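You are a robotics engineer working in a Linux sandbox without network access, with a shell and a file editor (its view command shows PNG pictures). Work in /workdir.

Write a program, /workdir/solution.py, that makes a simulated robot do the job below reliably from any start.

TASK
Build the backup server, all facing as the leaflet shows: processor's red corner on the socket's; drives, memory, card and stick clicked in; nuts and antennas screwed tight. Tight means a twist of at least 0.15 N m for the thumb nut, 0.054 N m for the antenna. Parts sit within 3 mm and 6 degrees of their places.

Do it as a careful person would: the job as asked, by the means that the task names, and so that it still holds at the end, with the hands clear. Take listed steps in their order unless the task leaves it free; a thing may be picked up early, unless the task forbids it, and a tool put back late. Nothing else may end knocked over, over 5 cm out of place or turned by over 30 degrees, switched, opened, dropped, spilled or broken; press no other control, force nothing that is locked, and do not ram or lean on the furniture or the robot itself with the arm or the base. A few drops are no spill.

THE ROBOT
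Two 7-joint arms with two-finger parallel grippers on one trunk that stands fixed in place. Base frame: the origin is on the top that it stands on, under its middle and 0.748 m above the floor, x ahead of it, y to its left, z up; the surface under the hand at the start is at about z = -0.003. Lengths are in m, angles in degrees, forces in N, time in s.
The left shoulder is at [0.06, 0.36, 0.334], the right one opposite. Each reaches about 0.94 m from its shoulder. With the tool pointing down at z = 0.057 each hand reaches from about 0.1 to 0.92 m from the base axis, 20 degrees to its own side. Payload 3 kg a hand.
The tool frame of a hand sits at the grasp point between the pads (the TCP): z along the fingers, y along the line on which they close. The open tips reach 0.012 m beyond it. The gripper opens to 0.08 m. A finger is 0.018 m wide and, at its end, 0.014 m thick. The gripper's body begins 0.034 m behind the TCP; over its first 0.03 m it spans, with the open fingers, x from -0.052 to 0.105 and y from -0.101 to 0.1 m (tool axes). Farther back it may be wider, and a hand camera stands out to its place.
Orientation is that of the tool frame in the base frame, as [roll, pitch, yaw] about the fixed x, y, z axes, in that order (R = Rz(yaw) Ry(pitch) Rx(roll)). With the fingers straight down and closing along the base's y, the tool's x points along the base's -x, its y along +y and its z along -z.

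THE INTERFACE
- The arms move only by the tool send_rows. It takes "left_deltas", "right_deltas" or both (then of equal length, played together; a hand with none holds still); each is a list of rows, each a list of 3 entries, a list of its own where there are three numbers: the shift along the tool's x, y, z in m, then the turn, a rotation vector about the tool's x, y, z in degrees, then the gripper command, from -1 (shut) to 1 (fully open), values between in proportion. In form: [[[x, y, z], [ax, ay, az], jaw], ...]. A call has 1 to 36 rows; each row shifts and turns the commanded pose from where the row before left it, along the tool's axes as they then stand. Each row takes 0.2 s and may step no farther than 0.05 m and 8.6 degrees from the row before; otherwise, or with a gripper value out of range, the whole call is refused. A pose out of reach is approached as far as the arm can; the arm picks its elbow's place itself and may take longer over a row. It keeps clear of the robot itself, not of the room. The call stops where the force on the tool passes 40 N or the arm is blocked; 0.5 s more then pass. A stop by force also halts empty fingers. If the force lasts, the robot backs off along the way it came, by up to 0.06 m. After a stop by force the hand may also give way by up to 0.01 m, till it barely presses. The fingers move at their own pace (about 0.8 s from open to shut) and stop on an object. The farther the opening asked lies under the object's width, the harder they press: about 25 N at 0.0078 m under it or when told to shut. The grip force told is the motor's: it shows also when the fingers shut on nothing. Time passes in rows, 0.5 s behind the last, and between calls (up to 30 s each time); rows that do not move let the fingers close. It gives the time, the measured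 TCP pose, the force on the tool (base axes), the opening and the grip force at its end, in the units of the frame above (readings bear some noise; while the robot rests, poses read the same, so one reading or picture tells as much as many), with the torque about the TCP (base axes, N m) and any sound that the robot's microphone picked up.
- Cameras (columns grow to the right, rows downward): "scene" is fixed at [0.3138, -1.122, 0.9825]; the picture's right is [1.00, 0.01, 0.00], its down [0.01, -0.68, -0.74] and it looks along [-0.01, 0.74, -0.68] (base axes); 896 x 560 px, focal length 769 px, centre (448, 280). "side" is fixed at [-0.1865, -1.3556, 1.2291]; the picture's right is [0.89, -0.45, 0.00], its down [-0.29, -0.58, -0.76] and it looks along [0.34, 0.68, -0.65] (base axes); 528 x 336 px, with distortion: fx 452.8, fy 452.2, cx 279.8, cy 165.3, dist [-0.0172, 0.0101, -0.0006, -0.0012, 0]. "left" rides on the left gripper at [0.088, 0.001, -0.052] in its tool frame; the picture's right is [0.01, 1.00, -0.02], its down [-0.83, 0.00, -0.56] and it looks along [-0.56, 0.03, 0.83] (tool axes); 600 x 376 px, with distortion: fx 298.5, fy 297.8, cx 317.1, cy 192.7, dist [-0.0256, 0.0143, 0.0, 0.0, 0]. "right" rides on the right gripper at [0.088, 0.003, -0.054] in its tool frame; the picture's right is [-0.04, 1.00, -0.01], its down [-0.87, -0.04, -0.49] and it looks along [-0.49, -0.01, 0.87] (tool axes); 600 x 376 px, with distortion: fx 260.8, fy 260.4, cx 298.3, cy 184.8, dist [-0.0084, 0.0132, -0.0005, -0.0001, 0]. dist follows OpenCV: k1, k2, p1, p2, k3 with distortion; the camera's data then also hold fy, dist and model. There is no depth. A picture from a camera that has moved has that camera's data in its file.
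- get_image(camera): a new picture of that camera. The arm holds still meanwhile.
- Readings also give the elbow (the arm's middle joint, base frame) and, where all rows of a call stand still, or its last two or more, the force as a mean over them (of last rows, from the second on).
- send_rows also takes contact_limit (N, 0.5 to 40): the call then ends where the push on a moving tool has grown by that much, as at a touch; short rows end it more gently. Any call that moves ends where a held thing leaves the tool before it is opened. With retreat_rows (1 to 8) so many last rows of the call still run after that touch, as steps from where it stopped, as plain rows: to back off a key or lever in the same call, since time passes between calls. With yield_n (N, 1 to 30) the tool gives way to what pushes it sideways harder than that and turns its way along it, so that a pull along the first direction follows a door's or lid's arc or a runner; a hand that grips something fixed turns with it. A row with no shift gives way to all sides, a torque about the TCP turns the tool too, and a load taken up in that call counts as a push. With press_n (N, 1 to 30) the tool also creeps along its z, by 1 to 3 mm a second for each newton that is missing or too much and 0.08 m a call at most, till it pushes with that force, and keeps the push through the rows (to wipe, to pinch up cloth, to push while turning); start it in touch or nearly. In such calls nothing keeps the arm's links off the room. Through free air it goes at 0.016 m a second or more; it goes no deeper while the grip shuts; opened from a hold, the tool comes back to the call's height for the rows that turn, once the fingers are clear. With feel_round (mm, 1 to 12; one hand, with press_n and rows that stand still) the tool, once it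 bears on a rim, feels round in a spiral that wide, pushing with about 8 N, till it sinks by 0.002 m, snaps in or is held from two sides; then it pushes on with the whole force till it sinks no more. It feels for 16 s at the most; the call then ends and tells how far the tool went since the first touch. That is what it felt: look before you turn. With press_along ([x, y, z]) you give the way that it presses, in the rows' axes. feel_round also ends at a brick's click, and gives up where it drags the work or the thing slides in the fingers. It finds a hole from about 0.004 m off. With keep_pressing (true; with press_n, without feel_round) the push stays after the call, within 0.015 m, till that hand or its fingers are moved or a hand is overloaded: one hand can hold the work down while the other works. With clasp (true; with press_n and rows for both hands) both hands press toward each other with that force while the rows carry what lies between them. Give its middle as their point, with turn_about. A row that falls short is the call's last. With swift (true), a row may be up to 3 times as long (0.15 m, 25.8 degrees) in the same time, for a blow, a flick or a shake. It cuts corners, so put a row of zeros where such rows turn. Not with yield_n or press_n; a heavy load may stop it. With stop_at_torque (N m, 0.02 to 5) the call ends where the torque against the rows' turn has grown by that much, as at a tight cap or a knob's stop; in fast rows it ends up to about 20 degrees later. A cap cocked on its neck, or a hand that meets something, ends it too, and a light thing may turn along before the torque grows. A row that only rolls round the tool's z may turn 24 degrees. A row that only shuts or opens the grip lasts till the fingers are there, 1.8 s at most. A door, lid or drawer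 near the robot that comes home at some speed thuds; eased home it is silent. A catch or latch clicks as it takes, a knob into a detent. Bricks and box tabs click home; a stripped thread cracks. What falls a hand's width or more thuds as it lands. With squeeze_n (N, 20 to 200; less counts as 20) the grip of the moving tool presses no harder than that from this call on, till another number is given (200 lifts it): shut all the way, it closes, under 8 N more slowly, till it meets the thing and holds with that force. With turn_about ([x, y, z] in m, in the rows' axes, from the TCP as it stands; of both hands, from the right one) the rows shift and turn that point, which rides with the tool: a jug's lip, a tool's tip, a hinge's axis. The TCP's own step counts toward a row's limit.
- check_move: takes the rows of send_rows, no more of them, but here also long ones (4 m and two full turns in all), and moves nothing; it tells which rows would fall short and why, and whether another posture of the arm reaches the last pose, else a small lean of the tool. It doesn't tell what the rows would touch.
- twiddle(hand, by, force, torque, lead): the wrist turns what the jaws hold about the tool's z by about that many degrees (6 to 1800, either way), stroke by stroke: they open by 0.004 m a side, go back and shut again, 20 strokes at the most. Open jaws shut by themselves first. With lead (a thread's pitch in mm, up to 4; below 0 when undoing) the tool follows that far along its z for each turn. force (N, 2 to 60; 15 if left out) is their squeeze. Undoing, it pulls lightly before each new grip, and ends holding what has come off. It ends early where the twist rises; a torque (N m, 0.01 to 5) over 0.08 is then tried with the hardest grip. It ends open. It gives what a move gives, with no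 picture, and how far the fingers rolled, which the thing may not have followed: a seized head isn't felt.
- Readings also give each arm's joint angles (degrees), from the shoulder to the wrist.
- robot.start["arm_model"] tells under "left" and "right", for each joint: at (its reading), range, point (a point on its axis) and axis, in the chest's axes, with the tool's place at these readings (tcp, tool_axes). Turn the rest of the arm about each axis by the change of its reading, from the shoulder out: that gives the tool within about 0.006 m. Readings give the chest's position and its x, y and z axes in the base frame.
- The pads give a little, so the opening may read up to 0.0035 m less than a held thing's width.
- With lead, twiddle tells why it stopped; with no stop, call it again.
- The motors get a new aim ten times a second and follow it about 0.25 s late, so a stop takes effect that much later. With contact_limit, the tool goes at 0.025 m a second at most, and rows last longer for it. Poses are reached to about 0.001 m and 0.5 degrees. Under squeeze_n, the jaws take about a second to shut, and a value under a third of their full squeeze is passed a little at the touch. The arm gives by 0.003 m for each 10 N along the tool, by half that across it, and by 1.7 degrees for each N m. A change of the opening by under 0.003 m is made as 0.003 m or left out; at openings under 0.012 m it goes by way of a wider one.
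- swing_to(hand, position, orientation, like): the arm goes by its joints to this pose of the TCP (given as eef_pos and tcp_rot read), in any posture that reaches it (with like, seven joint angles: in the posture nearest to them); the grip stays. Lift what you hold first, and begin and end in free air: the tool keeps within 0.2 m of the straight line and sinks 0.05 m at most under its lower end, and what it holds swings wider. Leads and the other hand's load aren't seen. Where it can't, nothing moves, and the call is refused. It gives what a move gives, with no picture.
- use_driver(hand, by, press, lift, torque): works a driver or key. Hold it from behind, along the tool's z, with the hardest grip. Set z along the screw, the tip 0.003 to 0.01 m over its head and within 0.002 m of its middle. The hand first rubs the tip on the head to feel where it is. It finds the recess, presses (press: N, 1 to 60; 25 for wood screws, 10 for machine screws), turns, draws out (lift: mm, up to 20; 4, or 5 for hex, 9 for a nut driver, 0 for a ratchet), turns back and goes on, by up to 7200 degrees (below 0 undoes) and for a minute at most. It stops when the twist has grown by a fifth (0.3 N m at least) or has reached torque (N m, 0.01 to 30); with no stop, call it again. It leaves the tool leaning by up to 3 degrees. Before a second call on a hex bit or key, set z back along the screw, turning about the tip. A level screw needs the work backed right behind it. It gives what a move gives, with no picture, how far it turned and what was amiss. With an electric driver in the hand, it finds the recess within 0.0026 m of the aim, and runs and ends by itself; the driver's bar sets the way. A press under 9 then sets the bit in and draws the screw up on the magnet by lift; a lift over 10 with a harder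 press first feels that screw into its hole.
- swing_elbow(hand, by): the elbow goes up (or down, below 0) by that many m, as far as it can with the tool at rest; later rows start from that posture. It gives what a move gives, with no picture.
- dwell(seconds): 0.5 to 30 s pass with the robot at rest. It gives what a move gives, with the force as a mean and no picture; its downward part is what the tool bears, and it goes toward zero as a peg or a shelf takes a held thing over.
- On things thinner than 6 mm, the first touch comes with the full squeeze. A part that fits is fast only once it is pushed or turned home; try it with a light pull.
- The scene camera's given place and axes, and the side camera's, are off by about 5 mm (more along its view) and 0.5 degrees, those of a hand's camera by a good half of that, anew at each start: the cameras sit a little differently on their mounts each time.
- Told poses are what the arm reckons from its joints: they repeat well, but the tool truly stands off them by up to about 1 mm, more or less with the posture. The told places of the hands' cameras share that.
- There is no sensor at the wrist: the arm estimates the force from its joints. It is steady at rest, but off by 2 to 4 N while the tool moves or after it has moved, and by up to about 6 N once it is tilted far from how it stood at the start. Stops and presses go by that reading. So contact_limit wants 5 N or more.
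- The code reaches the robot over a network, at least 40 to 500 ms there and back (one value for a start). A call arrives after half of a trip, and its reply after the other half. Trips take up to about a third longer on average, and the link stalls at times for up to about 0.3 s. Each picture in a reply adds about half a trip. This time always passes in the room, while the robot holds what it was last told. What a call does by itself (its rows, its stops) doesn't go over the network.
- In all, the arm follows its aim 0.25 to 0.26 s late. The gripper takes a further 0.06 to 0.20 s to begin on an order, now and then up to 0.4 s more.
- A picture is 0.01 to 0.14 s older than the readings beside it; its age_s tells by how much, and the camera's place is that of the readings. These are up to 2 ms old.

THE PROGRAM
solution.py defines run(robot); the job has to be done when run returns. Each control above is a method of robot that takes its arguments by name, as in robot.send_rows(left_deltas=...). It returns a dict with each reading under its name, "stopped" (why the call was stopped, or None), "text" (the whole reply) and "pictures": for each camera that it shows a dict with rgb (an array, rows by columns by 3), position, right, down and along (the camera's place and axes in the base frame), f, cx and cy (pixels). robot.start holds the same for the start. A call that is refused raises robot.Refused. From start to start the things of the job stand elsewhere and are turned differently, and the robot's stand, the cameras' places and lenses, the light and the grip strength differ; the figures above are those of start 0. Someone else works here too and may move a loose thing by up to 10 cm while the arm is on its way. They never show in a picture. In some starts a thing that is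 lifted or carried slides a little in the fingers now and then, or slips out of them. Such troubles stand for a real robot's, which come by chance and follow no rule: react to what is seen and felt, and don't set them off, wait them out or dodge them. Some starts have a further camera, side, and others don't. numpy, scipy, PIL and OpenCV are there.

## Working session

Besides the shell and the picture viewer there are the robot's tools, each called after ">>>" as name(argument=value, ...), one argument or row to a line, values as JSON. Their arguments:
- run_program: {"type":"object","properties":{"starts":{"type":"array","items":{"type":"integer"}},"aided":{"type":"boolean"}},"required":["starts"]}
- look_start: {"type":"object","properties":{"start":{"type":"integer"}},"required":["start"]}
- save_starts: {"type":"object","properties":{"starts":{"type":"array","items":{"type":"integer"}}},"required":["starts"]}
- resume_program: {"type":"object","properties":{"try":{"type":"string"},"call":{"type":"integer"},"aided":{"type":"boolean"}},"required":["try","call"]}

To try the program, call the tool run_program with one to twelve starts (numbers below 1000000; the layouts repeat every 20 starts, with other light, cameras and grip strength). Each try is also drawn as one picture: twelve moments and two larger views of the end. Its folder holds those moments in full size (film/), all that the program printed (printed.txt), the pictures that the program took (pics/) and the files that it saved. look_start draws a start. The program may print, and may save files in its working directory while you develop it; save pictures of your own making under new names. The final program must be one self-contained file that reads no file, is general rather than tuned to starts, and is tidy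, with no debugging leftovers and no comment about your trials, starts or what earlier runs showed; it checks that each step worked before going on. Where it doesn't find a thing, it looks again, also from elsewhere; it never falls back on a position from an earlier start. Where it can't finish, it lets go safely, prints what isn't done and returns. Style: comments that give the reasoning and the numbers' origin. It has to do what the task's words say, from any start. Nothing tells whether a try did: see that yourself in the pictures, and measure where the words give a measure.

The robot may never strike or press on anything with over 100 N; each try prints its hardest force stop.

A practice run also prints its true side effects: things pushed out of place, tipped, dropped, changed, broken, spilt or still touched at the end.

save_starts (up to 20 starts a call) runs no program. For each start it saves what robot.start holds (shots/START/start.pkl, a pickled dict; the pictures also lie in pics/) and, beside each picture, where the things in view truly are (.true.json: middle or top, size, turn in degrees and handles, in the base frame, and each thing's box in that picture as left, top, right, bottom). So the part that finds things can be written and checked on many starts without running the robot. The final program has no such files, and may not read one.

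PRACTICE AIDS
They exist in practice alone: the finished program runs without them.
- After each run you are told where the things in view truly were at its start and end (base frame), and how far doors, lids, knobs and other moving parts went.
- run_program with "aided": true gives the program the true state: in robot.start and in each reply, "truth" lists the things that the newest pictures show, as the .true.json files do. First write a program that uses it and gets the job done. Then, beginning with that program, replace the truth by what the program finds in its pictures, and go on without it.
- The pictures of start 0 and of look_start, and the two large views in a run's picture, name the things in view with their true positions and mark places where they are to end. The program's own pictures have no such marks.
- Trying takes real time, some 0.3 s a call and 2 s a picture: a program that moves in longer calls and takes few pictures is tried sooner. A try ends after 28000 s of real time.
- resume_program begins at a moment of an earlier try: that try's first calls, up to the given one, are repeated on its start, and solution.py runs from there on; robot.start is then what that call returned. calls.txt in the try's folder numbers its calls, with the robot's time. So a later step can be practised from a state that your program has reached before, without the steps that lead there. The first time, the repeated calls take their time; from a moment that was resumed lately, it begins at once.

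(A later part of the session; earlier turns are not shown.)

```bash
cd /workdir && cat src/48_scene.py src/46_fallen.py; cat dev/drop.py dev/l.sh
```

```text
# ---------------------------------------------------------------------------------------------
# What is known of the things on the table
# ---------------------------------------------------------------------------------------------

class Part:
    def __init__(self, kind):
        self.kind = kind
        self.body = None            # None while it is not found
        self.first = None           # its body in the first pictures
        self.last_seen = None       # its place when it was lost
        self.seat = None            # its pose on the server, once it has entered its seat
        self.home = False
        self.turned = 0             # how far it has been screwed on
        self.passed_over = 0        # how often no hand got at it
        self.missed = []            # where the fingertips were when a grasp failed
        self.dragged = []           # the places that it has been drawn towards

    @property
    def was_lost(self):
        return self.last_seen is not None

    def sits_at(self, place):
        return self.seat is not None and length(self.seat[:2, 3] / self.body.scale - place) < 8

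    def lose(self):
        self.last_seen, self.body, self.seat = self.body.middle, None, None


class Scene:
    def __init__(self, shoulders):
        self.server = self.first_server = self.ground = None
        self.table = -np.inf        # its height
        self.fixed = [Body(TRUNK, np.eye(4))] + [Body(COLUMN, shift(*shoulder)) for shoulder in shoulders]
        self.other_hand = []        # while it holds out a part
        self.parts = [Part(kind) for kind in PLAINEST_FIRST for _ in kind.places]
        self.first_backdrops, self.holders = [], []
        self.refuted = []           # (kind, place) where a closer look or a grasp found none

    def bodies(self, *but):
        found = [part.body for part in self.parts if part not in but] + [self.server] + self.fixed + self.other_hand
        return [body for body in found if body is not None and body not in but]

    def room(self, bodies, but=None):
        """The least gap to anything. Fingers and parts may go down to the table, the rest stays over the holders."""
        heights = [one.bottom - self.table - (HOLDER_TOP if one.shape in (PALM, CAMERA) else -4) for one in bodies]
        return min(heights + [one.gap(other) for one in bodies for other in self.bodies(but)])

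    def open_place(self, shoulder, but):
        """The place in easy reach that is farthest from all things."""
        grid = level(WORK_AREA, self.table + 15)[::5, ::5]
        rooms = [cv2.distanceTransform(np.uint8(self.ground > 0), cv2.DIST_L2, 3)[::5, ::5] * MAP_STEP,
                 200 - abs(length((grid - shoulder)[..., :2]) - 500),
                 *(body.distance(grid) for body in self.bodies(but)), *(body.distance(grid) - 10 for body in self.holders)]
        return grid.reshape(-1, 3)[np.min(rooms, axis=0).argmax(), :2]

    def seat(self, kind, place, angle):
        return shift(*np.r_[place, kind.floor] * self.server.scale) @ turn(z=kind.yaw + angle)

    def free_places(self, kind):
        return [place for place in kind.places if not any(part.kind is kind and part.sits_at(place) for part in self.parts)]

    def put_server(self, server):
        self.server = server
        for part in self.parts:
            if part.seat is not None:
                part.body = part.body.at(server.pose @ part.seat)

    def support(self, view, held):
        """The share of the outlines of the server and the parts in it that the picture bears out."""
        bodies = [self.server] + [part.body for part in self.parts if part.home]
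        edges = [edges for body in bodies for edges in edges_of(body, [view], self.bodies(body, held), 3)]
        return best_step(edges, leeway(0.3, 0.1), 3, 10)[1] if edges else 0.0

    def settled(self, body):
        """The body laid level, and on the table, a mat or the pedestal if it is near one of these."""
        axes = body.pose[:3, :3].T
        upmost = max([*axes, *-axes], key=lambda axis: axis[2])
        body = body.spun(np.degrees(np.arccos(min(upmost[2], 1))), unit(np.cross(upmost, UP)))
        over = min(body.bottom - self.table - np.array([0, MAT, PEDESTAL]) * body.scale, key=abs)
        return body.at(shift(z=-over * (abs(over) < 5)) @ body.pose)

    def measure(self, body, views, others, doubt, aslant=False):
        """The fit of a part that is some `doubt` mm off. Even if it may lie aslant, level is likelier."""
        yaw = 75 * doubt / body.shape.radius
        starts, fits = [body], []
        if aslant:
            for lean in (7, 3):     # its top is what showed its colour, so that stays in place
                top = shift(*body.middle[:2], body.corners[:, 2].max())
                body, score = fit(body, views, leeway_about(top, body, (doubt, doubt, 3, lean, lean, yaw)), others, 100)
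            starts, fits = starts + [body], [(body, score - 0.08)]
        return best(fits + [fit(self.settled(start), views, leeway(doubt, 0.4, 0, yaw), others) for start in starts])

    def refute(self, part):
        self.refuted.append((part.kind, part.body.middle))
        part.lose()

    def credit(self, kind, body, views, known):
        """0 to 1: what else speaks for a find, beside its outline and its colour."""
        credit = 0.6 ** sum(other is kind and length(place - body.middle) < 10 for other, place in self.refuted)
        if kind is PROCESSOR and lean_of(body.pose) < 140:
            credit *= 0.6 + 0.4 * ramp(front_shown(kind, body, views, known), -0.3, 0.1)
        return credit

    def search(self, kind, views, area, known, attitudes):
        """Parts of that kind that rest level in the area, apart from the known bodies, as (body, merit).

        Colour proposes them, and their edges have to bear them out.
        """
        scale, floors = self.server.scale, [0, MAT] + [PEDESTAL] * (kind is PROCESSOR)
        margin = 6 if kind is CELL else -1                          # any bluish edge could pass for the cell
        weight, proposed, found = read_map(self.ground, WORK_AREA, level(area, 0)), [], []
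        for floor, attitude in itertools.product(floors, attitudes):
            depths = kind.depths if lean_of(attitude) < 45 else (3 if kind.tight else 1,)
            body = resting(kind, scale, attitude, self.table + floor * scale)
            proposed += guesses(body, kind.colour, depths, views, area, weight)
        free = (guess for guess in sorted(proposed, key=lambda guess: -guess[1]) if stands_free(guess[0], known, margin))
        for body, contrast in itertools.islice(free, (4 + 2 * len(kind.places)) * len(floors)):
            yaws = (0, 45, 90, 135) if kind is CELL else (0,)       # a mere glint may be all of its colour
            body, score = best(self.measure(faced(kind, body.spun(yaw), views, known), views, known, 2.0) for yaw in yaws)
            inside = read_map(self.ground, WORK_AREA, body.middle[None, None]).item()
            found.append((body, score * np.sqrt(min(contrast / 0.3, 1)) * inside * self.credit(kind, body, views, known)))
            body.note = contrast, score #dev
        return found

    def find_parts(self, views):
        """Look for each part, standing and then lying."""
        for kind in PLAINEST_FIRST:
            stages, found = [(UPRIGHT, 1.0), (kind.fallen, 0.9)], []
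            for part in [part for part in self.parts if part.kind is kind]:
                known = self.bodies()
                while stages and best(found)[1] < SURE:
                    attitudes, prior = stages.pop(0)
                    found += [(body, prior * merit) for body, merit in self.search(kind, views, WORK_AREA, known, attitudes)]
                body, merit = best(found)
                if merit > LIKELY:
                    part.first = part.body = faced(kind, body, views, known)
                    found = [pair for pair in found if stands_free(pair[0], [body], 3)]
                    if kind not in (HEAT_SINK, FAN, NUT) and lean_of(body.pose) < 20:
                        self.holders.append(holder_of(body))
                log('  found', kind.name, round(merit, 2), len(stages), part.body and (np.array(body.note), six(body.pose), true_error(part)), quiet=merit > .45) #dev

    def backdrop(self, view):
        things = [(self.server, self.first_server), *((part.body, part.first) for part in self.parts if part.body),
                  *((body, None) for body in self.fixed)]
        return Backdrop(view, things, self.table)

    def new_places(self, kind, backdrops, area):
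        """The places at which most is new, in lumps of a part's size."""
        grid = np.array([level(area, self.table + z, 6) for z in range(3, 140, 6)])
        weight = np.maximum(read_map(self.ground, WORK_AREA, grid[0]), 0.3)
        new = gaussian_filter(weight * news_at(backdrops, grid)[0].clip(0) ** 2, kind.shape.radius / 18)
        peaks = (new == maximum_filter(new, 5)) & (new > 0.002)
        return grid[peaks][np.argsort(-new[peaks])[:6]]

    def fit_anyhow(self, kind, place, backdrops):
        """The part that best explains what is new round the place, as (body, merit)."""
        views, known, scale, fits = [one.view for one in backdrops], self.bodies(), self.server.scale, []
        spread = (2.5, 2.5, 2.5, *[100 / kind.shape.radius] * 3)
        for body in tumbled(Body(kind.shape, shift(*place - kind.shape.middle * scale), scale), backdrops, known, self.table):
            ends = sorted([body, likenesses(kind, body, True)[0]], key=lambda one: lean_of(one.pose))
            ends = ends[:1] if kind.ends or kind in (CELL, FAN) else ends       # upright, unless colours say otherwise
            starts = [faced(kind, one, views, known, True) for one in ends]
            starts += [body.at(starts[0].pose @ shift(z=plug)) for plug in (-13, 13) if kind is STICK]  # it hardly shows
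            fits += [fit(one, views, leeway_about(shift(*one.middle), one, spread), known, 100) for one in starts]
        body, score = self.measure(faced(kind, best(fits)[0], views, known, True), views, known, 1.0, True)
        body.note = -1, score #dev
        return body, score * self.credit(kind, body, views, known)

    def search_anew(self, kind, views, area):
        """Like `search`, for a part that has been moved or has fallen: also aslant, in a seat or on other things."""
        if len(views) < 2:
            return []
        known, backdrops = self.bodies(), [self.backdrop(view).compared(self.first_backdrops) for view in views]
        orderly = self.search(kind, views, area, known, UPRIGHT + kind.fallen)
        for place in self.free_places(kind):
            home = Body(kind.shape, self.server.pose @ self.seat(kind, place, 0), self.server.scale)
            body, score = fit(faced(kind, home, views, known), views, leeway(0.4, 2, 1.5, 0.5), known)
            orderly.append((body, score * self.credit(kind, body, views, known)))
            body.note = -2, score #dev
        anyhow = [self.fit_anyhow(kind, place, backdrops) for place in self.new_places(kind, backdrops, area)]
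        # In a holder or a seat, or back at its first place, little of a part may be new.
        return [(body, merit * max(novelty(kind, body, backdrops), least))
                for found, least in ((orderly, 0.75), (anyhow, 0)) for body, merit in found]

    def note_seat(self, part):
        """A part that has dropped squarely into a seat is pushed home there."""
        kind = part.kind
        for place, angle in itertools.product(self.free_places(kind), range(0, 360, kind.period)):
            seat, deep_enough = self.seat(kind, place, angle), kind.rim - kind.floor - 0.55 * kind.mouth
            off = inverse(self.server.pose @ seat) @ part.body.pose
            if length(off[:2, 3]) < 2.5 and -3 < off[2, 3] < deep_enough and length(rotvec(off)) < 16:
                part.seat = seat @ shift(z=max(off[2, 3], 0))
        self.put_server(self.server)


# ---------------------------------------------------------------------------------------------
# Finding what has fallen. It may lie anyhow, but it lies where the first pictures showed nothing.
# ---------------------------------------------------------------------------------------------

class Backdrop:
    """For every second pixel of a picture: its colour, and the point of the known things that it should show.

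    The things come in pairs: where each is now, and where it was in the first pictures (None to leave it out).
    """

    def __init__(self, view, things, table):
        self.view = view
        self.colour = cv2.blur(view.rgb, (3, 3))[::2, ::2] / np.float32(view.mount.white)
        known = view.valid[::2, ::2]
        pixels = 2 * np.dstack(np.indices(known.shape)[::-1])
        rays = unit(np.dstack([(pixels - view.centre) / view.focal, np.ones(known.shape)])) @ view.camera[:3, :3].T
        self.points = view.eye + rays * (table + MAT / 2 - view.eye[2]) / np.minimum(rays[..., 2:], -0.05)
        self.at_first, left_out = self.points.copy(), np.zeros_like(known)
        for body, first in things:
            near = length(np.cross(rays, body.middle - view.eye)) < body.shape.radius * body.scale
            cover = body.shape.cover(body.local(self.points[near]), body.local(view.eye))
            self.points[near] += cover[:, None] * (view.eye - self.points[near])
            near[near] = cover > 0
            self.at_first[near], left_out[near] = (first or body).world(body.local(self.points[near])), first is None
        self.known, self.news, self.edges = known & ~left_out, None, None

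    def index(self, points):
        rows, columns = self.view.index(self.view.pixels(points))
        return rows // 2, columns // 2

    def compared(self, firsts):
        """Set the news: 1 where none of the first pictures has that colour, -1 where one has, 0 where none tells."""
        points, colour = self.at_first[self.known], self.colour[self.known]
        least = np.full(len(points), np.inf)
        for first in firsts:
            at = first.index(points)
            seen = np.flatnonzero(first.known[at] & (length(first.points[at] - points) < 8))
            now, then = colour[seen], first.colour[at][seen]
            shade = np.clip(now.sum(1) / (then.sum(1) + 1e-3), 0.4, 1)      # new shadows count for little
            change = np.log((now + 0.1) / (shade[:, None] * then + 0.1))
            light = change.mean(1)                  # between pictures it differs four times as much as the hue
            change = np.hypot(length(change - light[:, None]) / 0.12, light / 0.5) + (1 - shade) / 2
            least[seen] = np.minimum(least[seen], change)
        self.news = np.zeros(self.known.shape, np.float32)
        self.news[self.known] = np.isfinite(least) * (2 * ramp(least, 0.5, 1.5) - 1)
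        rgb = self.view.rgb
        strength = np.hypot(*(length(cv2.Sobel(rgb, -1, *way)) / 8 for way in ((1, 0), (0, 1)))) / (3 + 0.06 * rgb.mean(2))
        fine, broad = (cv2.GaussianBlur(strength ** 2 / (strength ** 2 + 1), (0, 0), size)[::2, ::2] for size in (1, 5))
        self.edges = (fine - 0.7 * broad) * cv2.dilate(self.news.clip(0, 1), np.ones((3, 3)))
        return self

    def on_and_round(self, body):
        """The pixels that the body covers, and those in a narrow band round them."""
        on = np.zeros(self.known.shape, np.uint8)
        cv2.fillConvexPoly(on, cv2.convexHull(np.int32(8 * self.view.pixels(body.corners).clip(-5e3, 5e3))), 1, shift=4)
        shown = self.known & (self.points[..., 2] < body.middle[2] + 6)
        return shown & (on > 0), shown & (cv2.dilate(on, np.ones((7, 7))) > on)


def news_at(backdrops, points):
    """How new the pictures find the points in space, and how much like a new edge: two arrays of -1 to 1."""
    total, count = 0, 1
    for one in backdrops:
        at = one.index(points)
        seen = one.known[at] & (points[..., 2] > one.points[at][..., 2] - 6)
        total, count = total + seen * np.array([one.news[at], one.edges[at]]), count + seen
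    return np.float32(total / count)


def novelty(kind, body, backdrops):
    """0 to 1: whether what the body covers is new, and has more of its colour than what lies round it."""
    news, tints = [], ([], [])
    for one in backdrops:
        zones = one.on_and_round(body)
        news += list(one.news[zones[0]])
        for zone, some in zip(zones, tints):
            some += list(np.log(one.colour[zone] + 0.06) @ COLOURS[kind.colour])
    if not all(tints):
        return 0.0
    contrast = np.percentile(tints[0], 75) - np.median(tints[1])
    colourless = kind is PROCESSOR and lean_of(body.pose) > 140     # its underside is as green as the board
    return ramp(np.mean(news), -0.7, 0.3) * (0.6 + 0.4 * max(ramp(contrast, 0, 0.2), colourless))


def climbed(worth, spread):
    """Turns and places, the best first: random ones keep each random step that adds worth, and the worst drop out."""
    random = np.random.default_rng(0)
    turns, places = Rotation.from_quat(random.normal(size=(6000, 4))).as_matrix(), spread * random.normal(size=(6000, 3))
    merits = worth(turns, places)
    for count, size in zip(np.geomspace(6000, 300, 70), np.geomspace(1, 0.1, 70)):
        steps = size * random.normal(size=(2, *places.shape)) * (random.random((2, *places.shape)) < 0.5)
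        tried = turns @ Rotation.from_rotvec(0.4 * steps[0]).as_matrix(), places + spread * steps[1]
        merit = worth(*tried)
        better = merit > merits
        turns[better], places[better], merits[better] = tried[0][better], tried[1][better], merit[better]
        kept = np.argsort(-merits)[:int(count)]
        turns, places, merits = turns[kept], places[kept], merits[kept]
    return zip(turns, places)


def tumbled(body, backdrops, others, table):
    """The body, near its place, in some poses in which it fills what is new and has its edges on new edges."""
    shape, random = body.shape, np.random.default_rng(0)
    step = max(1.5, shape.radius / 25)
    half = int(1.8 * shape.radius / step) + 4
    grid = body.middle + step * (np.moveaxis(np.indices((2 * half + 1,) * 3), 0, 3) - half)
    values = news_at(backdrops, grid)
    values[:, grid[..., 2] < table - 1.5] = -1
    for other in others:
        near = (values[0] > -0.3) & (length(grid - other.middle) < other.shape.radius * other.scale)
        near[near] = other.distance(grid[near]) < -1.5
        values[:, near] = -0.3                      # no worse than that, as a drive may have dropped into a bay
    inner = random.uniform(shape.low, shape.high, (400, 3))
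    points = [(some - shape.middle).T * body.scale / step
              for some in (inner[shape.distance(inner) < 0.5][:80], random.permutation(shape.points)[:120])]
    rays, faces = unit(np.array([one.view.eye for one in backdrops]) - body.middle), 1 / (shape.high - shape.low)

    def per_point(turns, places):
        cells = (np.int32(turns @ some + places[..., None] / step + half + 0.5).clip(0, 2 * half) for some in points)
        inside, on_edges = (value[at[:, 0], at[:, 1], at[:, 2]].mean(1) for value, at in zip(values, cells))
        return inside + 3 * on_edges + 0.3

    def by_area(turns, places):
        """Edgeways to the cameras, a plate fits any one strong edge; showing its face, it explains more."""
        return per_point(turns, places) * (abs(rays @ turns) @ faces).mean(1) ** 0.7

    found = []
    for worth, enough in ((by_area, 5), (per_point, 9)):
        for axes, place in climbed(worth, shape.radius / 4):
            pose = shift(*body.middle + place)
            pose[:3, :3] = axes
            one = body.at(pose @ shift(*-shape.middle * body.scale))
            if len(found) < enough and all(other.distance(one.corners).max() > 2 * step for other in found):
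                found.append(one)
    return found

RNG = np.random.default_rng(int(_time.time()))
_bring = Job.bring
def bring_(job, rim):
    g = job.grip; a = g.arm
    if not getattr(g.part, 'dropped', 0) and RNG.random() < 0.8:
        g.part.dropped = 1
        top = job.over_seat(CLEAR_HEIGHT - g.seat[2, 3]); way = job.way(a, a.aim, top, g) + [job.over_seat(rim + 16)]
        poses = [p for x, y in zip([a.aim] + way, way) for p in line(x, y, 30)]
        k = RNG.integers(1, len(poses) + 1); poses = (poses + poses[-1:] * 3)[:k + 2]
        if len(poses) > 8: a.follow(poses[:-6], 30); poses = poses[-6:]
        rows, aim = a.rows([p for x, y in zip([a.aim] + poses, poses) for p in line(x, y, 40)], a.aim)
        for r in rows[-2:]: r[2] = min(2 * (g.width + 14) / WIDEST - 1, 1)
        a.call('send_rows', **{a.name + '_deltas': rows}); a.aim = a.pose; a.set_jaws(0)
        log('  DROP', g.part.kind.name, a.pose[:3, 3].round())
        raise Trouble('the held thing left the tool (test)')
    _bring(job, rim)
Job.bring = bring_
Job.run_down = lambda *a: None
Job.tighten = lambda *a: True
_again = Job.look_again
def again_(job, part):
    try: _again(job, part)
    except Trouble:
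        part.futile = getattr(part, 'futile', 0) + 1
        if part.futile >= 2: job.scene.parts.remove(part); raise KeyError('futile') from None
        raise
Job.look_again = again_
ATTEMPTS = 11
_choose = Job.choose
def choose_(job, part, seats):
    if part.body is None: job.look_again(part)
    if part.was_lost and not hasattr(part, 'tested'):
        part.tested = 1
        if RNG.random() < 0.2: job.untwist(); log('  forced drag'); job.drag(part)
    return _choose(job, part, seats)
Job.choose = choose_
CAP = 3300
#!/bin/bash
# RUN a b [width]
sed 's/np.float64//g;s/array//g;s/  */ /g;s/\[ /[/g;s/ \]/]/g' /workdir/runs/$1/log.txt | awk -v a=$2 -v b=$3 '{n=$1; sub("~","",n)} n+0>=a && n+0<=b' | grep -v "^~.* \(server\|option\|twiddle\)" | cut -c1-${4:-150}
```

```bash
cd /workdir && sed -n 505,545p src/60_job.py; ls runs | grep ^038; for r in 151 145 142 147; do d=$(ls -d runs/038*$r*); echo $d; head -3 $d/calls.txt; grep -n -i "force" $d/calls.txt | head -12 | cut -c1-200; done
```

```text
        log('  held', round(still, 2), round(score, 2), six(inverse(body.pose) @ slid.pose), true_error(grip.part), quiet=score < still + .12 and true_error.size < 2) #dev
        if score > max(still + 0.15, 0.5):
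            grip.part.body, grip.hold = slid, between_pads(inverse(slid.pose) @ tool, grip.hold)
            if not fits_at_seat(grip, self.scene, 0):
                self.put_down()
                raise Trouble('it has slid too far')
        view.load = [grip.part.body]

    def bring(self, rim):
        """Carry the part over its seat, and see that both are still as they were before going lower."""
        arm, views = self.grip.arm, []
        for height, step in ((CLEAR_HEIGHT - self.grip.seat[2, 3], 3 * GENTLE_STEP), (rim + SLIDE + 4, GENTLE_STEP)):
            self.go(arm, self.over_seat(height), step)
            views.append(self.look(arm))
            self.follow_slide(views[-1])
            if not self.track_server(views):
                before = self.scene.server.pose
                self.find_server_again(arm)
                if apart(before, self.scene.server.pose).max() > 3:
                    raise Trouble('the server is not where it was')
                self.go(arm, self.over_seat(height), step)

    def enter(self, tries):
        """Get the part into the mouth of its seat. False if it has not gone in at so many tries.

        The play is some 0.3 mm a side, and camera and arm are good to 0.5 mm. So the part is set down
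        lightly, and where it bears on the rim it is lifted and set down a little beside, in the order
        of a sunflower's seeds. Nothing is dragged over the rim.
        """
        grip, arm, kind = self.grip, self.grip.arm, self.grip.part.kind
        rim = expected = (kind.rim - kind.floor) * self.scene.server.scale
        self.bring(rim)
        seed, height, probes, depth = 0, rim + SLIDE, [], 0.55 * kind.mouth
        notes = [] #dev
        for count in range(tries):
            beside = 0.45 * np.sqrt(seed) * np.array([np.cos(2.4 * count), np.sin(2.4 * count)])
            if probes and min(probes)[0] < rim - depth:         # as the rim has turned out, that one was in
                beside, probes = min(probes)[1:], []
            arm.move([shift(z=max(height, rim) + 4 - self.off_seat()[2, 3]) @ arm.pose,
                      self.over_seat(max(height, rim) + 4, beside)], 4)
            arm.feel_to(self.over_seat(rim - min(kind.mouth + 0.8, 4.5), beside), 1.6, 14)
038_start142
038_start143
038_start144
038_start145
038_start147
038_start151
038_start155
038_start158
runs/038_start151
1 0.1 s get_image
2 0.5 s get_image
3 1.7 s send_rows
runs/038_start145
1 0.1 s get_image
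2 0.4 s get_image
3 1.5 s send_rows
runs/038_start142
1 0.1 s get_image
2 0.2 s get_image
3 1.1 s send_rows
runs/038_start147
1 0.1 s get_image
2 0.3 s get_image
3 1.3 s send_rows
```

```bash
cd /workdir && cat src/50_arm.py | sed -n 1,258p
```

```text
# ---------------------------------------------------------------------------------------------
# An arm
# ---------------------------------------------------------------------------------------------

ROW_SHIFT, ROW_TURN, ROW_ROLL = 45.0, 8.0, 23.0      # a little inside the interface's limits
ROWS_A_CALL, WIDEST = 36, 80.0
WRIST_BEHIND_TCP, WRIST_CRANK = 207.0, 88.0          # from the arm's model
NEAREST = 320.0                                      # of the wrist to the shoulder; the elbow ends at 300
EASY_STRETCH, FULL_STRETCH = 690.0, 718.0            # from the shoulder to the forearm's end
OTHER_SHOULDER = 215.0                               # nearer to it, the wrist meets the other arm
TWIST_MIDDLE = -45.0                                 # the last joint runs from -209 to 119


class Trouble(Exception):
    """Something did not go as planned; the text says what."""


def tool_pose(place, heading=0.0, pitch=0.0):
    """Fingers down. At heading 0 the camera is on the robot's side; a pitch below 0 lifts it."""
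    return shift(*place) @ turn(z=heading) @ turn(y=180 - pitch)


def heading_of(pose):
    """The tool's turn about the vertical, apart from its lean."""
    return np.degrees(np.arctan2(-pose[0, 1] - pose[1, 0], pose[1, 1] - pose[0, 0]))


def line(start, end, step=ROW_SHIFT):
    way, roll = end[:3, 3] - start[:3, 3], rotvec(inverse(start) @ end)
    count = int(max(length(way) / step, length(roll) / (ROW_TURN if length(roll[:2]) > 1e-6 else ROW_ROLL))) + 1
    return [shift(*way * k / count) @ start @ turn(*roll * k / count) for k in range(1, count + 1)]


class Arm:
    def __init__(self, robot, name):
        self.robot, self.name = robot, name
        self.side = 1 if name == 'left' else -1
        self.reply = robot.start
        self.shoulder = 1000 * (np.array(robot.start['chest position']) + robot.start['arm_model'][name]['point'][0])
        self.aside = tool_pose((260, self.side * 690, 340), self.side * 60)
        self.opening, self.heard = WIDEST, ''
        self.aim, self.trust = self.pose, 1
        self.mount = Mount()
        self.look()                                     # tells where the camera sits

    @property
    def pose(self):
        pose = shift(*1000 * np.array(self.reply[self.name + '_eef_pos']))
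        pose[:3, :3] = Rotation.from_euler('xyz', self.reply[self.name + '_tcp_rot'], degrees=True).as_matrix()
        return pose

    @property
    def width(self):
        return 1000 * self.reply[self.name + '_gripper_width']

    @property
    def force(self):
        return np.array(self.reply[self.name + '_force'])

    @property
    def joints(self):
        return self.reply[self.name + '_joint angles']

    def call(self, control, **arguments):
        """Use a control. Gives the reason if it was stopped."""
        try:
            self.reply = getattr(self.robot, control)(**arguments)
        except self.robot.Refused as refusal:
            raise Trouble(str(refusal)) from refusal
        self.heard += str(self.reply.get('heard') or '')
        if control != 'send_rows' or self.reply['stopped']:
            self.aim, self.trust = self.pose, 0
        if self.reply['stopped'] and 'asked' not in self.reply['stopped'] or self.reply.get('heard') and 'snap' not in self.reply['heard']: log('  STOP', str(self.reply['stopped'])[:110], self.reply.get('heard'), self.pose[:3, 3].round()) #dev
        return self.reply['stopped']

    def correct_aim(self):
        """Rows start from the commanded pose, which is not told; a free hand stands at it.

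        The joints move in least steps, so one reading is some 0.3 mm off, and several are averaged.
        """
        off = inverse(self.aim) @ self.pose
        self.trust = 1 if (apart(self.aim, self.pose) > (2.5, 1.2)).any() else min(self.trust + 1, 4)
        self.aim = self.aim @ shift(*off[:3, 3] / self.trust) @ turn(*rotvec(off) / self.trust)

    def rows(self, poses, start):
        """One row for each pose, rounded as the robot rounds them so that no error adds up."""
        rows = []
        for pose in poses:
            step = inverse(start) @ pose
            move, roll = step[:3, 3].round(1), rotvec(step).round(1)
            rows.append([(move / 1000).tolist(), roll.tolist(), 2 * self.opening / WIDEST - 1])
            start = start @ shift(*move) @ turn(*roll)
        return rows, start

    def follow(self, poses, step=ROW_SHIFT, free=True, **options):
        """Go through the poses on straight lines. Gives the reason if the arm was stopped."""
        poses = [pose for a, b in zip([self.aim] + poses, poses) for pose in line(a, b, step)]
        for first in range(0, len(poses), ROWS_A_CALL):
            if first and (apart(self.aim, poses[first - 1]) > (4, 0.5)).any():
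                return 'the hand fell short'
            rows, aim = self.rows(poses[first:first + ROWS_A_CALL], self.aim)
            stopped = self.call('send_rows', **{self.name + '_deltas': rows}, **options)
            if stopped:
                return stopped
            self.aim = aim
            if free:
                self.correct_aim()
        return None

    def move(self, poses, step=ROW_SHIFT):
        """Go through free air, and make sure of the arrival."""
        for way in (poses, poses[-1:]):
            stopped = self.follow(way, step)
            off = apart(self.pose, poses[-1]).max()
            if stopped or off > 15:
                break
            if off < 2.5:
                return
        raise Trouble(stopped or 'the hand fell short')

    def rise(self, height):
        """Go straight up; leaning outwards and at last by the joints, if the arm is in its own way."""
        above = shift(z=height) @ self.aim
        for pose in (above, self.eased(above)):
            self.follow([pose], 6)
            if apart(self.pose, pose).max() < 15:
                return
        self.swing(pose, self.joints)

    def roll(self, angle, lead=0.0):
        """Turn about the tool's z, and follow a thread of that lead."""
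        stopped = self.follow([self.aim @ shift(z=lead * part / 360) @ turn(z=part) for part in (angle / 2, angle)],
                              free=False)
        if stopped:
            raise Trouble(stopped)

    def feel_to(self, pose, step, limit):
        """Go straight towards the pose till the push has grown by the limit (N). True at a touch."""
        way = unit((pose - self.aim)[:3, 3])
        stopped = self.follow([pose], step, free=False, contact_limit=limit)
        if stopped and 'the force on the tool' not in stopped:      # a hard touch may pass 40 N for a moment
            raise Trouble(stopped)
        if stopped and 'as was asked' in stopped:                   # the commanded pose stays on the line
            self.aim, self.trust = shift(*way * (way @ (self.pose - pose)[:3, 3])) @ pose, 1
        return bool(stopped)

    def lean_on(self, pose):
        """Aim at a pose beyond a touch: the arm gives like a spring."""
        stopped = self.follow([pose, pose], 2, free=False)
        if stopped:
            raise Trouble(stopped)

    def posture(self, pose, shoulder=None):
        """Joint angles to aim at: the elbow up, where it has most room, or else the shoulder at that bearing."""
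        bearing = float(np.degrees(self.polar(pose)[0]))
        shoulder = bearing if shoulder is None else shoulder
        return [-self.side * shoulder, -20, -self.side * (bearing - shoulder), 140, 0, 60,
                float(TWIST_MIDDLE + self.side * self.twist(pose))]

    def swing(self, pose, like=None):
        """Go there by the joints. False, with nothing moved, if the robot finds no way."""
        angles = Rotation.from_matrix(pose[:3, :3]).as_euler('xyz', degrees=True)
        try:
            self.call('swing_to', hand=self.name, position=(pose[:3, 3] / 1000).tolist(), orientation=angles.tolist(),
                      like=list(like or self.posture(pose)))
        except Trouble:
            log('  NO SWING', np.round(self.joints)) #dev
            return False
        return True

    def unfold_wrist(self):
        """With the hand folded close to the forearm, twiddle jerks by some mm; a lower elbow opens the wrist."""
        if self.joints[5] < 20:
            self.call('swing_elbow', hand=self.name, by=-0.035)
            log('  elbow', np.round(self.joints), quiet=True) #dev

    def set_jaws(self, opening):
        self.opening = min(opening, WIDEST)
        self.follow([self.aim], free=False)

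    def polar(self, pose):
        """A pose as bearing and distance from the shoulder, height, unwrapped heading and lean."""
        place, wrist = pose[:3, 3] - self.shoulder, self.wrist(pose)
        middle = np.degrees(np.arctan2(wrist[1], wrist[0])) + self.side * TWIST_MIDDLE
        heading = middle + wrap(heading_of(pose) - middle)
        lean = rotvec(pose @ inverse(tool_pose(place, heading)))
        return np.r_[np.arctan2(place[1], place[0]), length(place[:2]), pose[2, 3], heading, lean]

    def wrist(self, pose):
        return (pose[:3, 3] - WRIST_BEHIND_TCP * pose[:3, 2] - self.shoulder)[:2]

    def twist(self, pose):
        """About how far the last joint is from the middle of its range."""
        return wrap(heading_of(pose) - np.degrees(np.arctan2(*self.wrist(pose)[::-1])) - self.side * TWIST_MIDDLE)

    def stretch(self, pose):
        """The distance from the shoulder to the forearm's end, which is cranked off the tool's axis."""
        x, y, z = apply(inverse(pose), self.shoulder)
        return np.hypot(np.hypot(x, y) - WRIST_CRANK, z + WRIST_BEHIND_TCP)

    def strain(self, pose):
        """The level shift that would bring the wrist into easy reach, and clear of the other arm."""
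        own = self.wrist(pose)
        other = own + (0, 2 * self.shoulder[1])
        return (unit(own) * (max(NEAREST - length(own), 0) - max(self.stretch(pose) - EASY_STRETCH, 0))
                + unit(other) * max(OTHER_SHOULDER - length(other), 0))

    def effort(self, pose):
        """A cost that grows towards the limits of elbow and last joint."""
        if self.stretch(pose) > FULL_STRETCH:
            return np.inf
        distance, twist = length(self.wrist(pose)), abs(self.twist(pose))
        return (2 * length(self.strain(pose)) + 3 * max(0, 285 - distance)
                + 0.02 * distance + 0.03 * twist + 2 * max(0, twist - 130))

    def eased(self, pose, part=1.0):
        """The pose with the tool leant about the TCP so that the wrist is in easy reach."""
        strain = self.strain(pose)
        lean = part * np.degrees(np.arcsin(min(length(strain) / WRIST_BEHIND_TCP, 0.7)))
        return nudged(pose, np.r_[0, 0, 0, lean * np.cross(UP, np.r_[unit(strain), 0])], pose[:3, 3])

    def route(self, start, end, height=0.0):
        """Up to that height at least, round the shoulder (turning as the last joint allows), and down."""
        a, b = self.polar(start), self.polar(end)
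        corners = [a, *(np.r_[over[:2], max(over[2], height), over[3:]] for over in (a, b)), b]
        poses = []
        for one, other in zip(corners, corners[1:]):
            change = other - one
            way = length([change[0] * max(a[1], b[1]), change[1], change[2]])
            count = int(np.ceil(max(way / ROW_SHIFT, length(change[3:]) / ROW_TURN) * 1.02 - 1e-3))
            for bearing, distance, z, heading, *lean in np.linspace(one, other, count + 1)[1:]:
                place = np.r_[self.shoulder[:2] + distance * np.array([np.cos(bearing), np.sin(bearing)]), z]
                away = min(length(place - pose[:3, 3]) for pose in (start, end))
                poses.append(self.eased(shift(*place) @ turn(*lean) @ tool_pose((0, 0, 0), heading), min(away / 60, 1)))
        return poses or [end]

    def reaches(self, poses):
        """Whether the arm can go through the poses from where it is."""
        picked = [poses[i] for i in sorted(set(np.linspace(len(poses) - 1, 0, ROWS_A_CALL).round().astype(int)))]
        try:
            reply = self.robot.check_move(**{self.name + '_deltas': self.rows(picked, self.aim)[0]})
        except self.robot.Refused:
            return False
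        return 'fall short' not in reply['text']

    def hand(self, pose, opening):
        return [Body(PALM, pose), Body(CAMERA, pose @ self.mount.pose)] + fingers(pose, opening)

    def look(self):
        return View(self.robot.get_image(camera=self.name)['pictures'][self.name], self.mount, self.pose, self.width)

    def viewpoint(self, target, distance, heading, slant):
        """The tool's pose whose camera looks at the target, `slant` degrees off straight down."""
        camera = self.mount.pose
        pose = tool_pose((0, 0, 0), heading, slant - np.degrees(np.arctan2(-camera[0, 2], camera[2, 2])))
        return shift(*target - apply(pose @ camera, [0, 0, distance])) @ pose
```

```bash
cd /workdir && for r in 151 145 142 147 144 155 158 143; do echo == $r; grep STOP runs/038_start$r/log.txt | grep -v thud | cut -c1-170 | head -12; done
```

```text
== 151
868   STOP stopped in row 13 (right hand): the force on the tool passed its limit at 96 N (the readings are from after th None [ 424. -555.   96.]
1551   STOP stopped in row 5 (left hand): the force on the tool passed its limit at 40 N (the readings are from after the  None [249.  65.  28.]
1566   STOP stopped in row 5 (left hand): the force on the tool passed its limit at 42 N (the readings are from after the  None [248.  66.  27.]
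== 145
606   STOP stopped in row 6 (left hand): the force on the tool passed its limit at 80 N (the readings are from after the  None [311.  91.  56.]
1260   STOP stopped in row 10 (left hand): the force on the tool passed its limit at 67 N (the readings are from after the None [332. 100.  62.]
1437   STOP stopped in row 34 (right hand): the force on the tool passed its limit at 40 N (the readings are from after th None [360. -16.  67.]
1449   STOP stopped in row 7 (left hand): the force on the tool passed its limit at 54 N (the readings are from after the  None [362.  -8.  66.]
== 142
325   STOP stopped in row 3 (right hand): the held thing left the tool; the commanded pose is now the measured one None [ 493. -139.   81.]
884   STOP None pop [180. 110. 288.]
1023   STOP None pop [232. 100.  87.]
1032   STOP stopped in row 12 (left hand): the force on the tool passed its limit at 67 N (the readings are from after the None [232.  18.  69.]
== 147
196   STOP stopped in row 6 (left hand): the held thing left the tool; the commanded pose is now the measured one None [285.  96. 152.]
314   STOP stopped in row 2 (left hand): the force on the tool passed its limit at 40 N (the readings are from after the  None [379.  84.  44.]
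425   STOP stopped in row 2 (left hand): the force on the tool passed its limit at 40 N (the readings are from after the  None [386.  90.  44.]
1120   STOP stopped in row 5 (left hand): the force on the tool passed its limit at 50 N (the readings are from after the  None [376.  15. 337.]
1121   STOP stopped in row 4 (right hand): the force on the tool passed its limit at 48 N (the readings are from after the None [381.  23. 339.]
1122   STOP stopped (left hand): the force on the tool passed its limit at 55 N (the readings are from after the stop) (ha None [384.  32. 345.]
1123   STOP stopped in row 3 (left hand): the force on the tool passed its limit at 60 N (the readings are from after the  None [375.  14. 336.]
1125   STOP stopped in row 4 (right hand): the force on the tool passed its limit at 52 N (the readings are from after the None [365.  15. 319.]
1127   STOP stopped in row 4 (right hand): the force on the tool passed its limit at 51 N (the readings are from after the None [373.   8. 318.]
1129   STOP stopped in row 4 (left hand): the force on the tool passed its limit at 52 N (the readings are from after the  None [360.  10. 300.]
1132   STOP stopped in row 4 (right hand): the force on the tool passed its limit at 58 N (the readings are from after the None [350.  12. 287.]
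1135   STOP stopped in row 4 (right hand): the force on the tool passed its limit at 57 N (the readings are from after the None [337.  15. 281.]
== 144
== 155
347   STOP stopped in row 1 (left hand): the force on the tool passed its limit at 40 N (the readings are from after the  None [335. -28.  37.]
1317   STOP stopped in row 4 (left hand): the force on the tool passed its limit at 40 N (the readings are from after the  None [464. 505.   7.]
== 158
1559   STOP stopped in row 7 (right hand): the force on the tool passed its limit at 43 N (the readings are from after the None [359.  34. 349.]
== 143
180   STOP stopped in row 5 (left hand): the held thing left the tool; the commanded pose is now the measured one None [285. 122. 121.]
229   STOP stopped in row 4 (left hand): the force on the tool passed its limit at 40 N (the readings are from after the  None [324. 125.   3.]
1200   STOP stopped in row 1 (left hand): the force on the tool passed its limit at 40 N (the readings are from after the  None [241. -81.  81.]
1356   STOP stopped in row 5 (right hand): the held thing left the tool; the commanded pose is now the measured one None [ 454. -248.  213.]
```

```bash
cd /workdir && cat src/55_grip.py
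```

```text
# ---------------------------------------------------------------------------------------------
# Ways to hold a part
# ---------------------------------------------------------------------------------------------

BETWEEN_PADS = lattice(np.linspace(-8, 8, 7), np.arange(-45, 45.1, 0.25), (-4, 2, 8, 10, 11.5))
SIDES = [turn(), turn(x=180), turn(x=90), turn(x=-90), turn(y=90), turn(y=-90)]
MEETING_PLACE = (380, 0, 330)       # in easy reach of both hands, and over the leaflet's top
HOVER = 10                          # of the fingertips over a part, before they go down
DRAG = 35                           # frees a finger's thickness even beside a part that rolls, and so goes half as far
HOPELESS = 400                      # of an arm's effort


@dataclass(eq=False)
class Grip:
    """A hand on a part, in the part's frame."""

    arm: Arm
    part: Part
    hold: np.ndarray                # the tool's pose
    lift: np.ndarray                # the shift that takes the fingers off it
    width: float
    opening: float
    cost: float
    seat: np.ndarray = None         # where it goes in the server's frame; None if to the other hand

    @property
    def tool(self):
        return self.part.body.pose @ self.hold

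    @property
    def hover(self):
        return self.part.body.pose @ shift(*self.lift) @ self.hold

    @property
    def tips(self):
        """The middles of the open fingers' ends."""
        return apply(self.tool, [(0, side * (self.width / 2 + 12), TIP) for side in (-1, 1)])

    @property
    def overlap(self):
        """How far the fingers reach down the part."""
        return length(self.lift) - HOVER

    def hand(self, pose, opening, touch=0.0):
        """The hand with the part at that pose, less the mm by which the fingertips may stop short at a touch."""
        return [one.at(shift(z=touch * (one.shape is FINGER)) @ one.pose) for one in self.arm.hand(pose @ self.hold, opening)]


def between_pads(hold, planned):
    """The hold once the pads have centred the part and laid it flat against them, as in the planned one."""
    off = inverse(hold) @ planned
    return hold @ inverse(shift(y=-off[1, 3]) @ turn(*np.degrees(np.cross(off[:3, 1], [0, 1, 0]))))


def grips_at(arms, part, base, headings, pitches, cost=0.0):
    """The grips that have the fingertips at `base`, a pose in the part's frame with z towards the hand."""
    body = part.body.at(np.eye(4))
    clear = apply(inverse(base), body.corners)[:, 2].max() + HOVER
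    for heading, pitch in itertools.product(headings, pitches):
        over_tips = TIP * np.cos(np.radians(pitch)) + 9 * abs(np.sin(np.radians(pitch)))
        tool = tool_pose((0, 0, over_tips), heading, pitch)
        met = BETWEEN_PADS[body.distance(apply(base @ tool, BETWEEN_PADS)) < 0.1, 1]
        if len(met) and np.ptp(met) < WIDEST - 5:
            tool, width = tool @ shift(y=(met.min() + met.max()) / 2), np.ptp(met)
            # Taken by its ends, a plate is centred where its slot leaves least play; the cell's rim is round.
            poor = 25 * (part.kind.clicks and width < 12) + 50 * (part.kind is CELL and width > 12)
            for arm in arms:
                yield Grip(arm, part, base @ tool, clear * base[:3, 2], width, min(width + 12, WIDEST),
                           cost + 1.2 * abs(pitch) + poor)


def grips_from_top(arms, part, seats, server):
    """The grips with which a part can go into one of the seats; at need higher up, or off a plate's middle."""
    kind, seated = part.kind, part.seat is not None
    plate = kind in (MEMORY, CARD, DRIVE)
    for more, along in itertools.product((0, 3, 7)[:2 + plate], (0, -8, 8, -16, 16) if plate else (0,)):
        headings = (0, 180) if along else range(0, 360, kind.headings)
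        pitches = [0] if kind.tight and seated else range(-60, 61, 15 if kind.tight else 10 if along else 5)
        base = shift(along, 0, kind.tips * server.scale + more)
        cost = 150 * more / (kind.shape.high[2] - kind.tips) + 4 * abs(along)
        for grip, seat in itertools.product(grips_at(arms, part, base, headings, pitches, cost), seats):
            tool = server.pose @ seat @ grip.hold
            regrip = bool(kind.tight) and lean_of(tool) < 179       # the wrist screws only about its own axis
            folded = bool(kind.tight) * max(420 - length(grip.arm.wrist(tool)), 0)
            yield replace(grip, seat=seat, cost=grip.cost + grip.arm.effort(tool) + 90 * regrip + 0.2 * folded)


def grips_from_above(arms, part):
    """The grips that pick a part up however it lies, some off its middle to leave the other hand room."""
    body = part.body
    round_one = part.kind is (NUT if abs(body.pose[2, 2]) > 0.7 else CELL)     # as seen from above
    spin = turn(z=bool(part.kind.tight) * np.degrees(np.arctan2(-body.pose[2, 0], body.pose[2, 1])))   # lays its x level
    for side, across in itertools.product(spin @ SIDES, range(0, 180, 30 if round_one else 90)):
        if (body.pose @ side)[2, 2] > 0.6:
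            frame = shift(*body.shape.middle * body.scale) @ side @ turn(z=across)
            long, _, high = np.ptp(apply(inverse(frame), body.shape.corners), axis=0)
            depth = min(high * body.scale - 0.3, 20) - high * body.scale / 2
            for along in np.arange(-30, 31, 7.5):               # at 7.5 a pad still covers a round part's middle
                if abs(along) < 0.48 * long:
                    yield from grips_at(arms, part, frame @ shift(along, 0, -depth), (0, 180), range(-45, 46, 15),
                                        0.5 * abs(along))


def rough_grips(arms, part):
    """Random grips that are shallower than those, and askew: the part rights itself between the pads."""
    random, plain = np.random.default_rng(len(part.missed) + part.passed_over), list(grips_from_above(arms[:1], part))
    for grip in random.choice(plain, 1500) if plain else ():
        askew, less = random.uniform(-25, 25, 3) * random.random(), random.uniform(0, max(grip.overlap - 4, 0))
        aside = random.triangular(-8, 0, 8)
        tips = shift(*less * unit(grip.lift)) @ grip.hold @ shift(aside, 0, TIP) @ turn(*askew) @ turn(y=180)
        for rough in grips_at(arms, part, tips, [0], [0], grip.cost + 4 * (less + abs(aside)) + 2 * length(askew)):
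            if rough.width > grip.width - 1.5:                  # both pads still reach its sides
                yield rough


def with_room(grips, scene):
    """Those grips for which the hand has room where the part is, the easiest first."""
    def cost_of(grip):
        missed = sum(ramp(length(grip.tips - tip), 30, 5).sum() for tips in grip.part.missed for tip in tips)
        return grip.cost + grip.arm.effort(grip.tool) + 12 * missed

    def room_for(grip):
        part = grip.part
        if part.seat is not None or not part.was_lost:
            return scene.room(grip.hand(part.body.pose, grip.opening), part)
        hand = grip.hand(part.body.pose, grip.opening, 4)
        gaps = [(min(one.gap(holder) for one in hand[2:]), holder) for holder in scene.holders]
        return min([scene.room(hand, part)] + [gap for gap, holder in gaps if gap < 3 and not stands_in(part.body, holder)])

    cramped, rooms = [], {}
    for cost, grip in sorted(((cost_of(grip), grip) for grip in grips), key=lambda pair: pair[0]):
        if cost > HOPELESS:
            break
        for grip.opening in (grip.opening, min(grip.width + 6, WIDEST)):
            key = grip.arm, grip.hold.tobytes(), grip.opening
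            if key not in rooms:
                rooms[key] = room_for(grip)
            grip.note = round(cost), round(rooms[key], 1) #dev
            if rooms[key] >= (3 if grip.part.seat is None else 1):      # the server is known more exactly
                yield grip
                break
        else:
            cramped += [grip] * int(rooms[key] > 0)
    yield from cramped


def fits_at_seat(grip, scene, spare=1.5):
    return scene.room(grip.hand(scene.server.pose @ grip.seat, grip.width + 5, 1.5), grip.part) > spare


def meetings(giver, takers):
    """Each (taker, the part's pose between the hands) that keeps the hands apart, the easiest first."""
    def pose_for(taker, swivel):
        one, other = giver.hold[:3, 2], taker.hold[:3, 2]
        across = unit(other - one + 1e-3) * giver.arm.side      # each hand comes from its own side,
        ahead = unit(np.cross(across, -one - other + 0.05 * (giver.hold[:3, 0] + taker.hold[:3, 0] + 0.1)))
        pose = shift(*-giver.hold[:3, 3])                       # and both alike from above
        pose[:3] = np.array([ahead, across, np.cross(ahead, across)]) @ pose[:3]
        return shift(*MEETING_PLACE) @ turn(z=swivel) @ pose

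    found = []
    for taker in takers:
        giving, taking = giver.hand(np.eye(4), giver.width + 3), taker.hand(np.eye(4), taker.width + 3)
        if giving[0].gap(taking[0]) > 4:
            gap = min(one.gap(other) for one in giving for other in taking)
            for pose in [pose_for(taker, swivel) for swivel in (0, 30, -30) if gap > 1.5]:
                effort = giver.arm.effort(pose @ giver.hold) + taker.arm.effort(pose @ taker.hold)
                found.append((taker.cost + effort - 4 * min(gap, 6), taker, pose))
    return [option[1:] for option in sorted(found, key=lambda option: option[0])]


def drags(arms, part, scene):
    """Each (arm, pose of the shut fingers on the part's top, shift) that draws it into the open, the best first."""
    body, things = part.body, scene.bodies(part) + scene.holders
    around = np.vstack([body.world(body.shape.frame) + step for step in ring(0, 0, 30, 5, 6)])

    def gap(way):
        return min(body.at(shift(*way + 2 * UP) @ body.pose).gap(other) for other in things)

    def merit(way):
        """Where it did not get before, something unknown is in the way, such as a mat's edge."""
        barred = sum(unit(way) @ unit(aim - body.middle) for aim in part.dragged if 0.7 < length(aim - body.middle) / DRAG < 1.3)
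        return np.log(5 + np.min([other.distance(around + way) for other in things], axis=0).clip(0)).mean() - barred

    least = min(gap(0), 0) - 0.5
    free = [list(itertools.takewhile(lambda way: gap(way) > least, np.linspace(0, far, 8))) for far in ring(0, 0, 2 * DRAG, 0)]
    for way in sorted((ways[-1] for ways in free if len(ways) > 2), key=merit, reverse=True):
        tools = [(arm, tool_pose(body.middle + ahead * unit(way) + 60 * UP, heading, pitch), abs(pitch) + 2 * ahead)
                 for arm in arms for ahead in (-6, 0, 6, 10) for heading in range(0, 360, 15) for pitch in (0, 20, -20, 40, -40)]
        found = 0
        for arm, tool, cost in sorted(tools, key=lambda one: one[0].effort(shift(z=-45) @ one[1]) + one[2])[:400]:
            for _ in range(6):
                tool = shift(z=-min(finger.gap(body) for finger in fingers(tool, 0))) @ tool
            if found < 3 and all(scene.room(arm.hand(shift(*share * way) @ tool, 0), part) > 1 for share in (0, 1, 0.5)):
                found += 1
                yield arm, tool, way
```

```bash
cd /workdir && bash dev/l.sh 038_start151 820 872 170; echo; bash dev/l.sh 038_start145 580 610 170; echo;  bash dev/l.sh 038_start145 1245 1262 170; echo; bash dev/l.sh 038_start147 1080 1123 260; echo;  bash dev/l.sh 038_start158 1535 1561 260
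```

```text
865 not entered [-0. -0. 4.2] [0.3 -0. 4.2] [0.3 -0.3 4.2] [0.9 0.4 4.1] [0.2 -0.5 0.8] y0 t0
865 open place [440. -540. -4.]
868 STOP stopped in row 13 (right hand): the force on the tool passed its limit at 96 N (the readings are from after th None [424. -555. 96.]
868 TROUBLE stopped in row 13 (right hand): the force on the tool passed its limit at 96 N (
870 == memory module [231. -18. 53.] 1667s
872 untwist 50 [64. -40. -126. 149. 76. 60. -80.] [18. -41. -74. 159. 74. 53. -54.]

596 server 4 [-0.6 -0.2 -0. 0. -0. -0.3] [(0.2), (0.13)]
596 found thumb nut 0.58 (([0.51, 0.58]), ([383.9, 120.9, -2.4, 0. , 0. , 66.8]), '[0.1 -0.1 -0.1] y0 t0')
604 located 2 [-0.6 2.2 -0. -0. 0. -3.1] 0.41 0.4 0 [3.6 -6.7 -23.7] y3 t90 
606 STOP stopped in row 6 (left hand): the force on the tool passed its limit at 80 N (the readings are from after the None [311. 91. 56.]
606 TROUBLE stopped in row 6 (left hand): the force on the tool passed its limit at 80 N (th
609 == coin cell [312. 90. 16.] 1065s

1245 pre 0.3 [-9.4 -14.6 -20.7] y15 t90
1247 width 0.0 3.0 25.2 [2.2 4.7 4.4]
1247 TROUBLE the fingers did not close on it
1250 == coin cell [312. 95. 19.] 2448s
1250 option (112, (0.2)) left w 18 lean 24 along 0
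1258 located 2 [1.9 1.8 -0.3 0.7 -4.7 -1.8] 0.44 0.27 40 [-11.7 -16.9 -19.3] y20 t90 
1260 STOP stopped in row 10 (left hand): the force on the tool passed its limit at 67 N (the readings are from after the None [332. 100. 62.]
1260 TROUBLE stopped in row 10 (left hand): the force on the tool passed its limit at 67 N (t

1089 found coin cell 0.47 (([0.55, 0.62]), ([483.1, 47.1, -5.1, 75.3, 58.9, 58.9]), '[0.4 1.1 -0.4] y27 t90')
~1091 untwist 50 [-24. 50. 62. 118. -56. 54. -140.] [35. 12. 1. 120. 0. 51. -175.]
1092 pick (61, (3.9)) left w 22 lean 0 [0. 10.6 10.4 90. -0. 0.]
1098 located 2 [0.4 -0. 0.1 0. -2.1 0.] 0.58 0.27 90 [0.4 1.2 -0.5] y29 t90 
~1101 pre 0.62 [0.4 1.2 -0.5] y29 t90
~1103 width 19.8 21.5 28.2 [-1.9 -1.4 5.8]
1107 meeting 21 [-0.4 0. 24.9 -119.3 119.3 15.7] [381. -3.2 314.4 37.4 -2.4 0.7]
1114 offered 2 [1.2 0.8 0.3 0.5 -0. 0.7] 0.61 [0.2 1. -1.1] y1 t41
1118 width 17.8 20.8 27.9 [-1.4 -2.7 0.1]
1119 STOP None thud [380. 3. 328.]
1120 STOP stopped in row 5 (left hand): the force on the tool passed its limit at 50 N (the readings are from after the None [376. 15. 337.]
1121 STOP stopped in row 4 (right hand): the force on the tool passed its limit at 48 N (the readings are from after the None [381. 23. 339.]
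1122 STOP stopped (left hand): the force on the tool passed its limit at 55 N (the readings are from after the stop) (ha None [384. 32. 345.]
1123 STOP stopped in row 3 (left hand): the force on the tool passed its limit at 60 N (the readings are from after the None [375. 14. 336.]
1123 TROUBLE stopped in row 3 (left hand): the force on the tool passed its limit at 60 N (th

1535 located 2 [0.1 -0.4 0.2 -0. -0.1 0.] 0.55 0.27 90 [0.5 1.2 -1.3] y178 t90 [0.1, 0.0]
1538 pre 0.58 [0.5 1.2 -1.3] y178 t90
~1540 width 67.5 68.0 37.3 [0.2 -2.2 1.7]
1544 meeting 68 [0. 0. 89.9 -127.3 127.3 0.] [365.4 25.1 290.4 -15.8 58.1 -140.1]
1552 offered 2 [-0.2 1. -1.8 0.2 0. 0.1] 0.7 [-0.7 0.1 -1.] y0 t45
~1557 width 67.7 68.0 37.5 [0.2 0. 3.9]
1559 STOP stopped in row 7 (right hand): the force on the tool passed its limit at 43 N (the readings are from after the None [359. 34. 349.]
```

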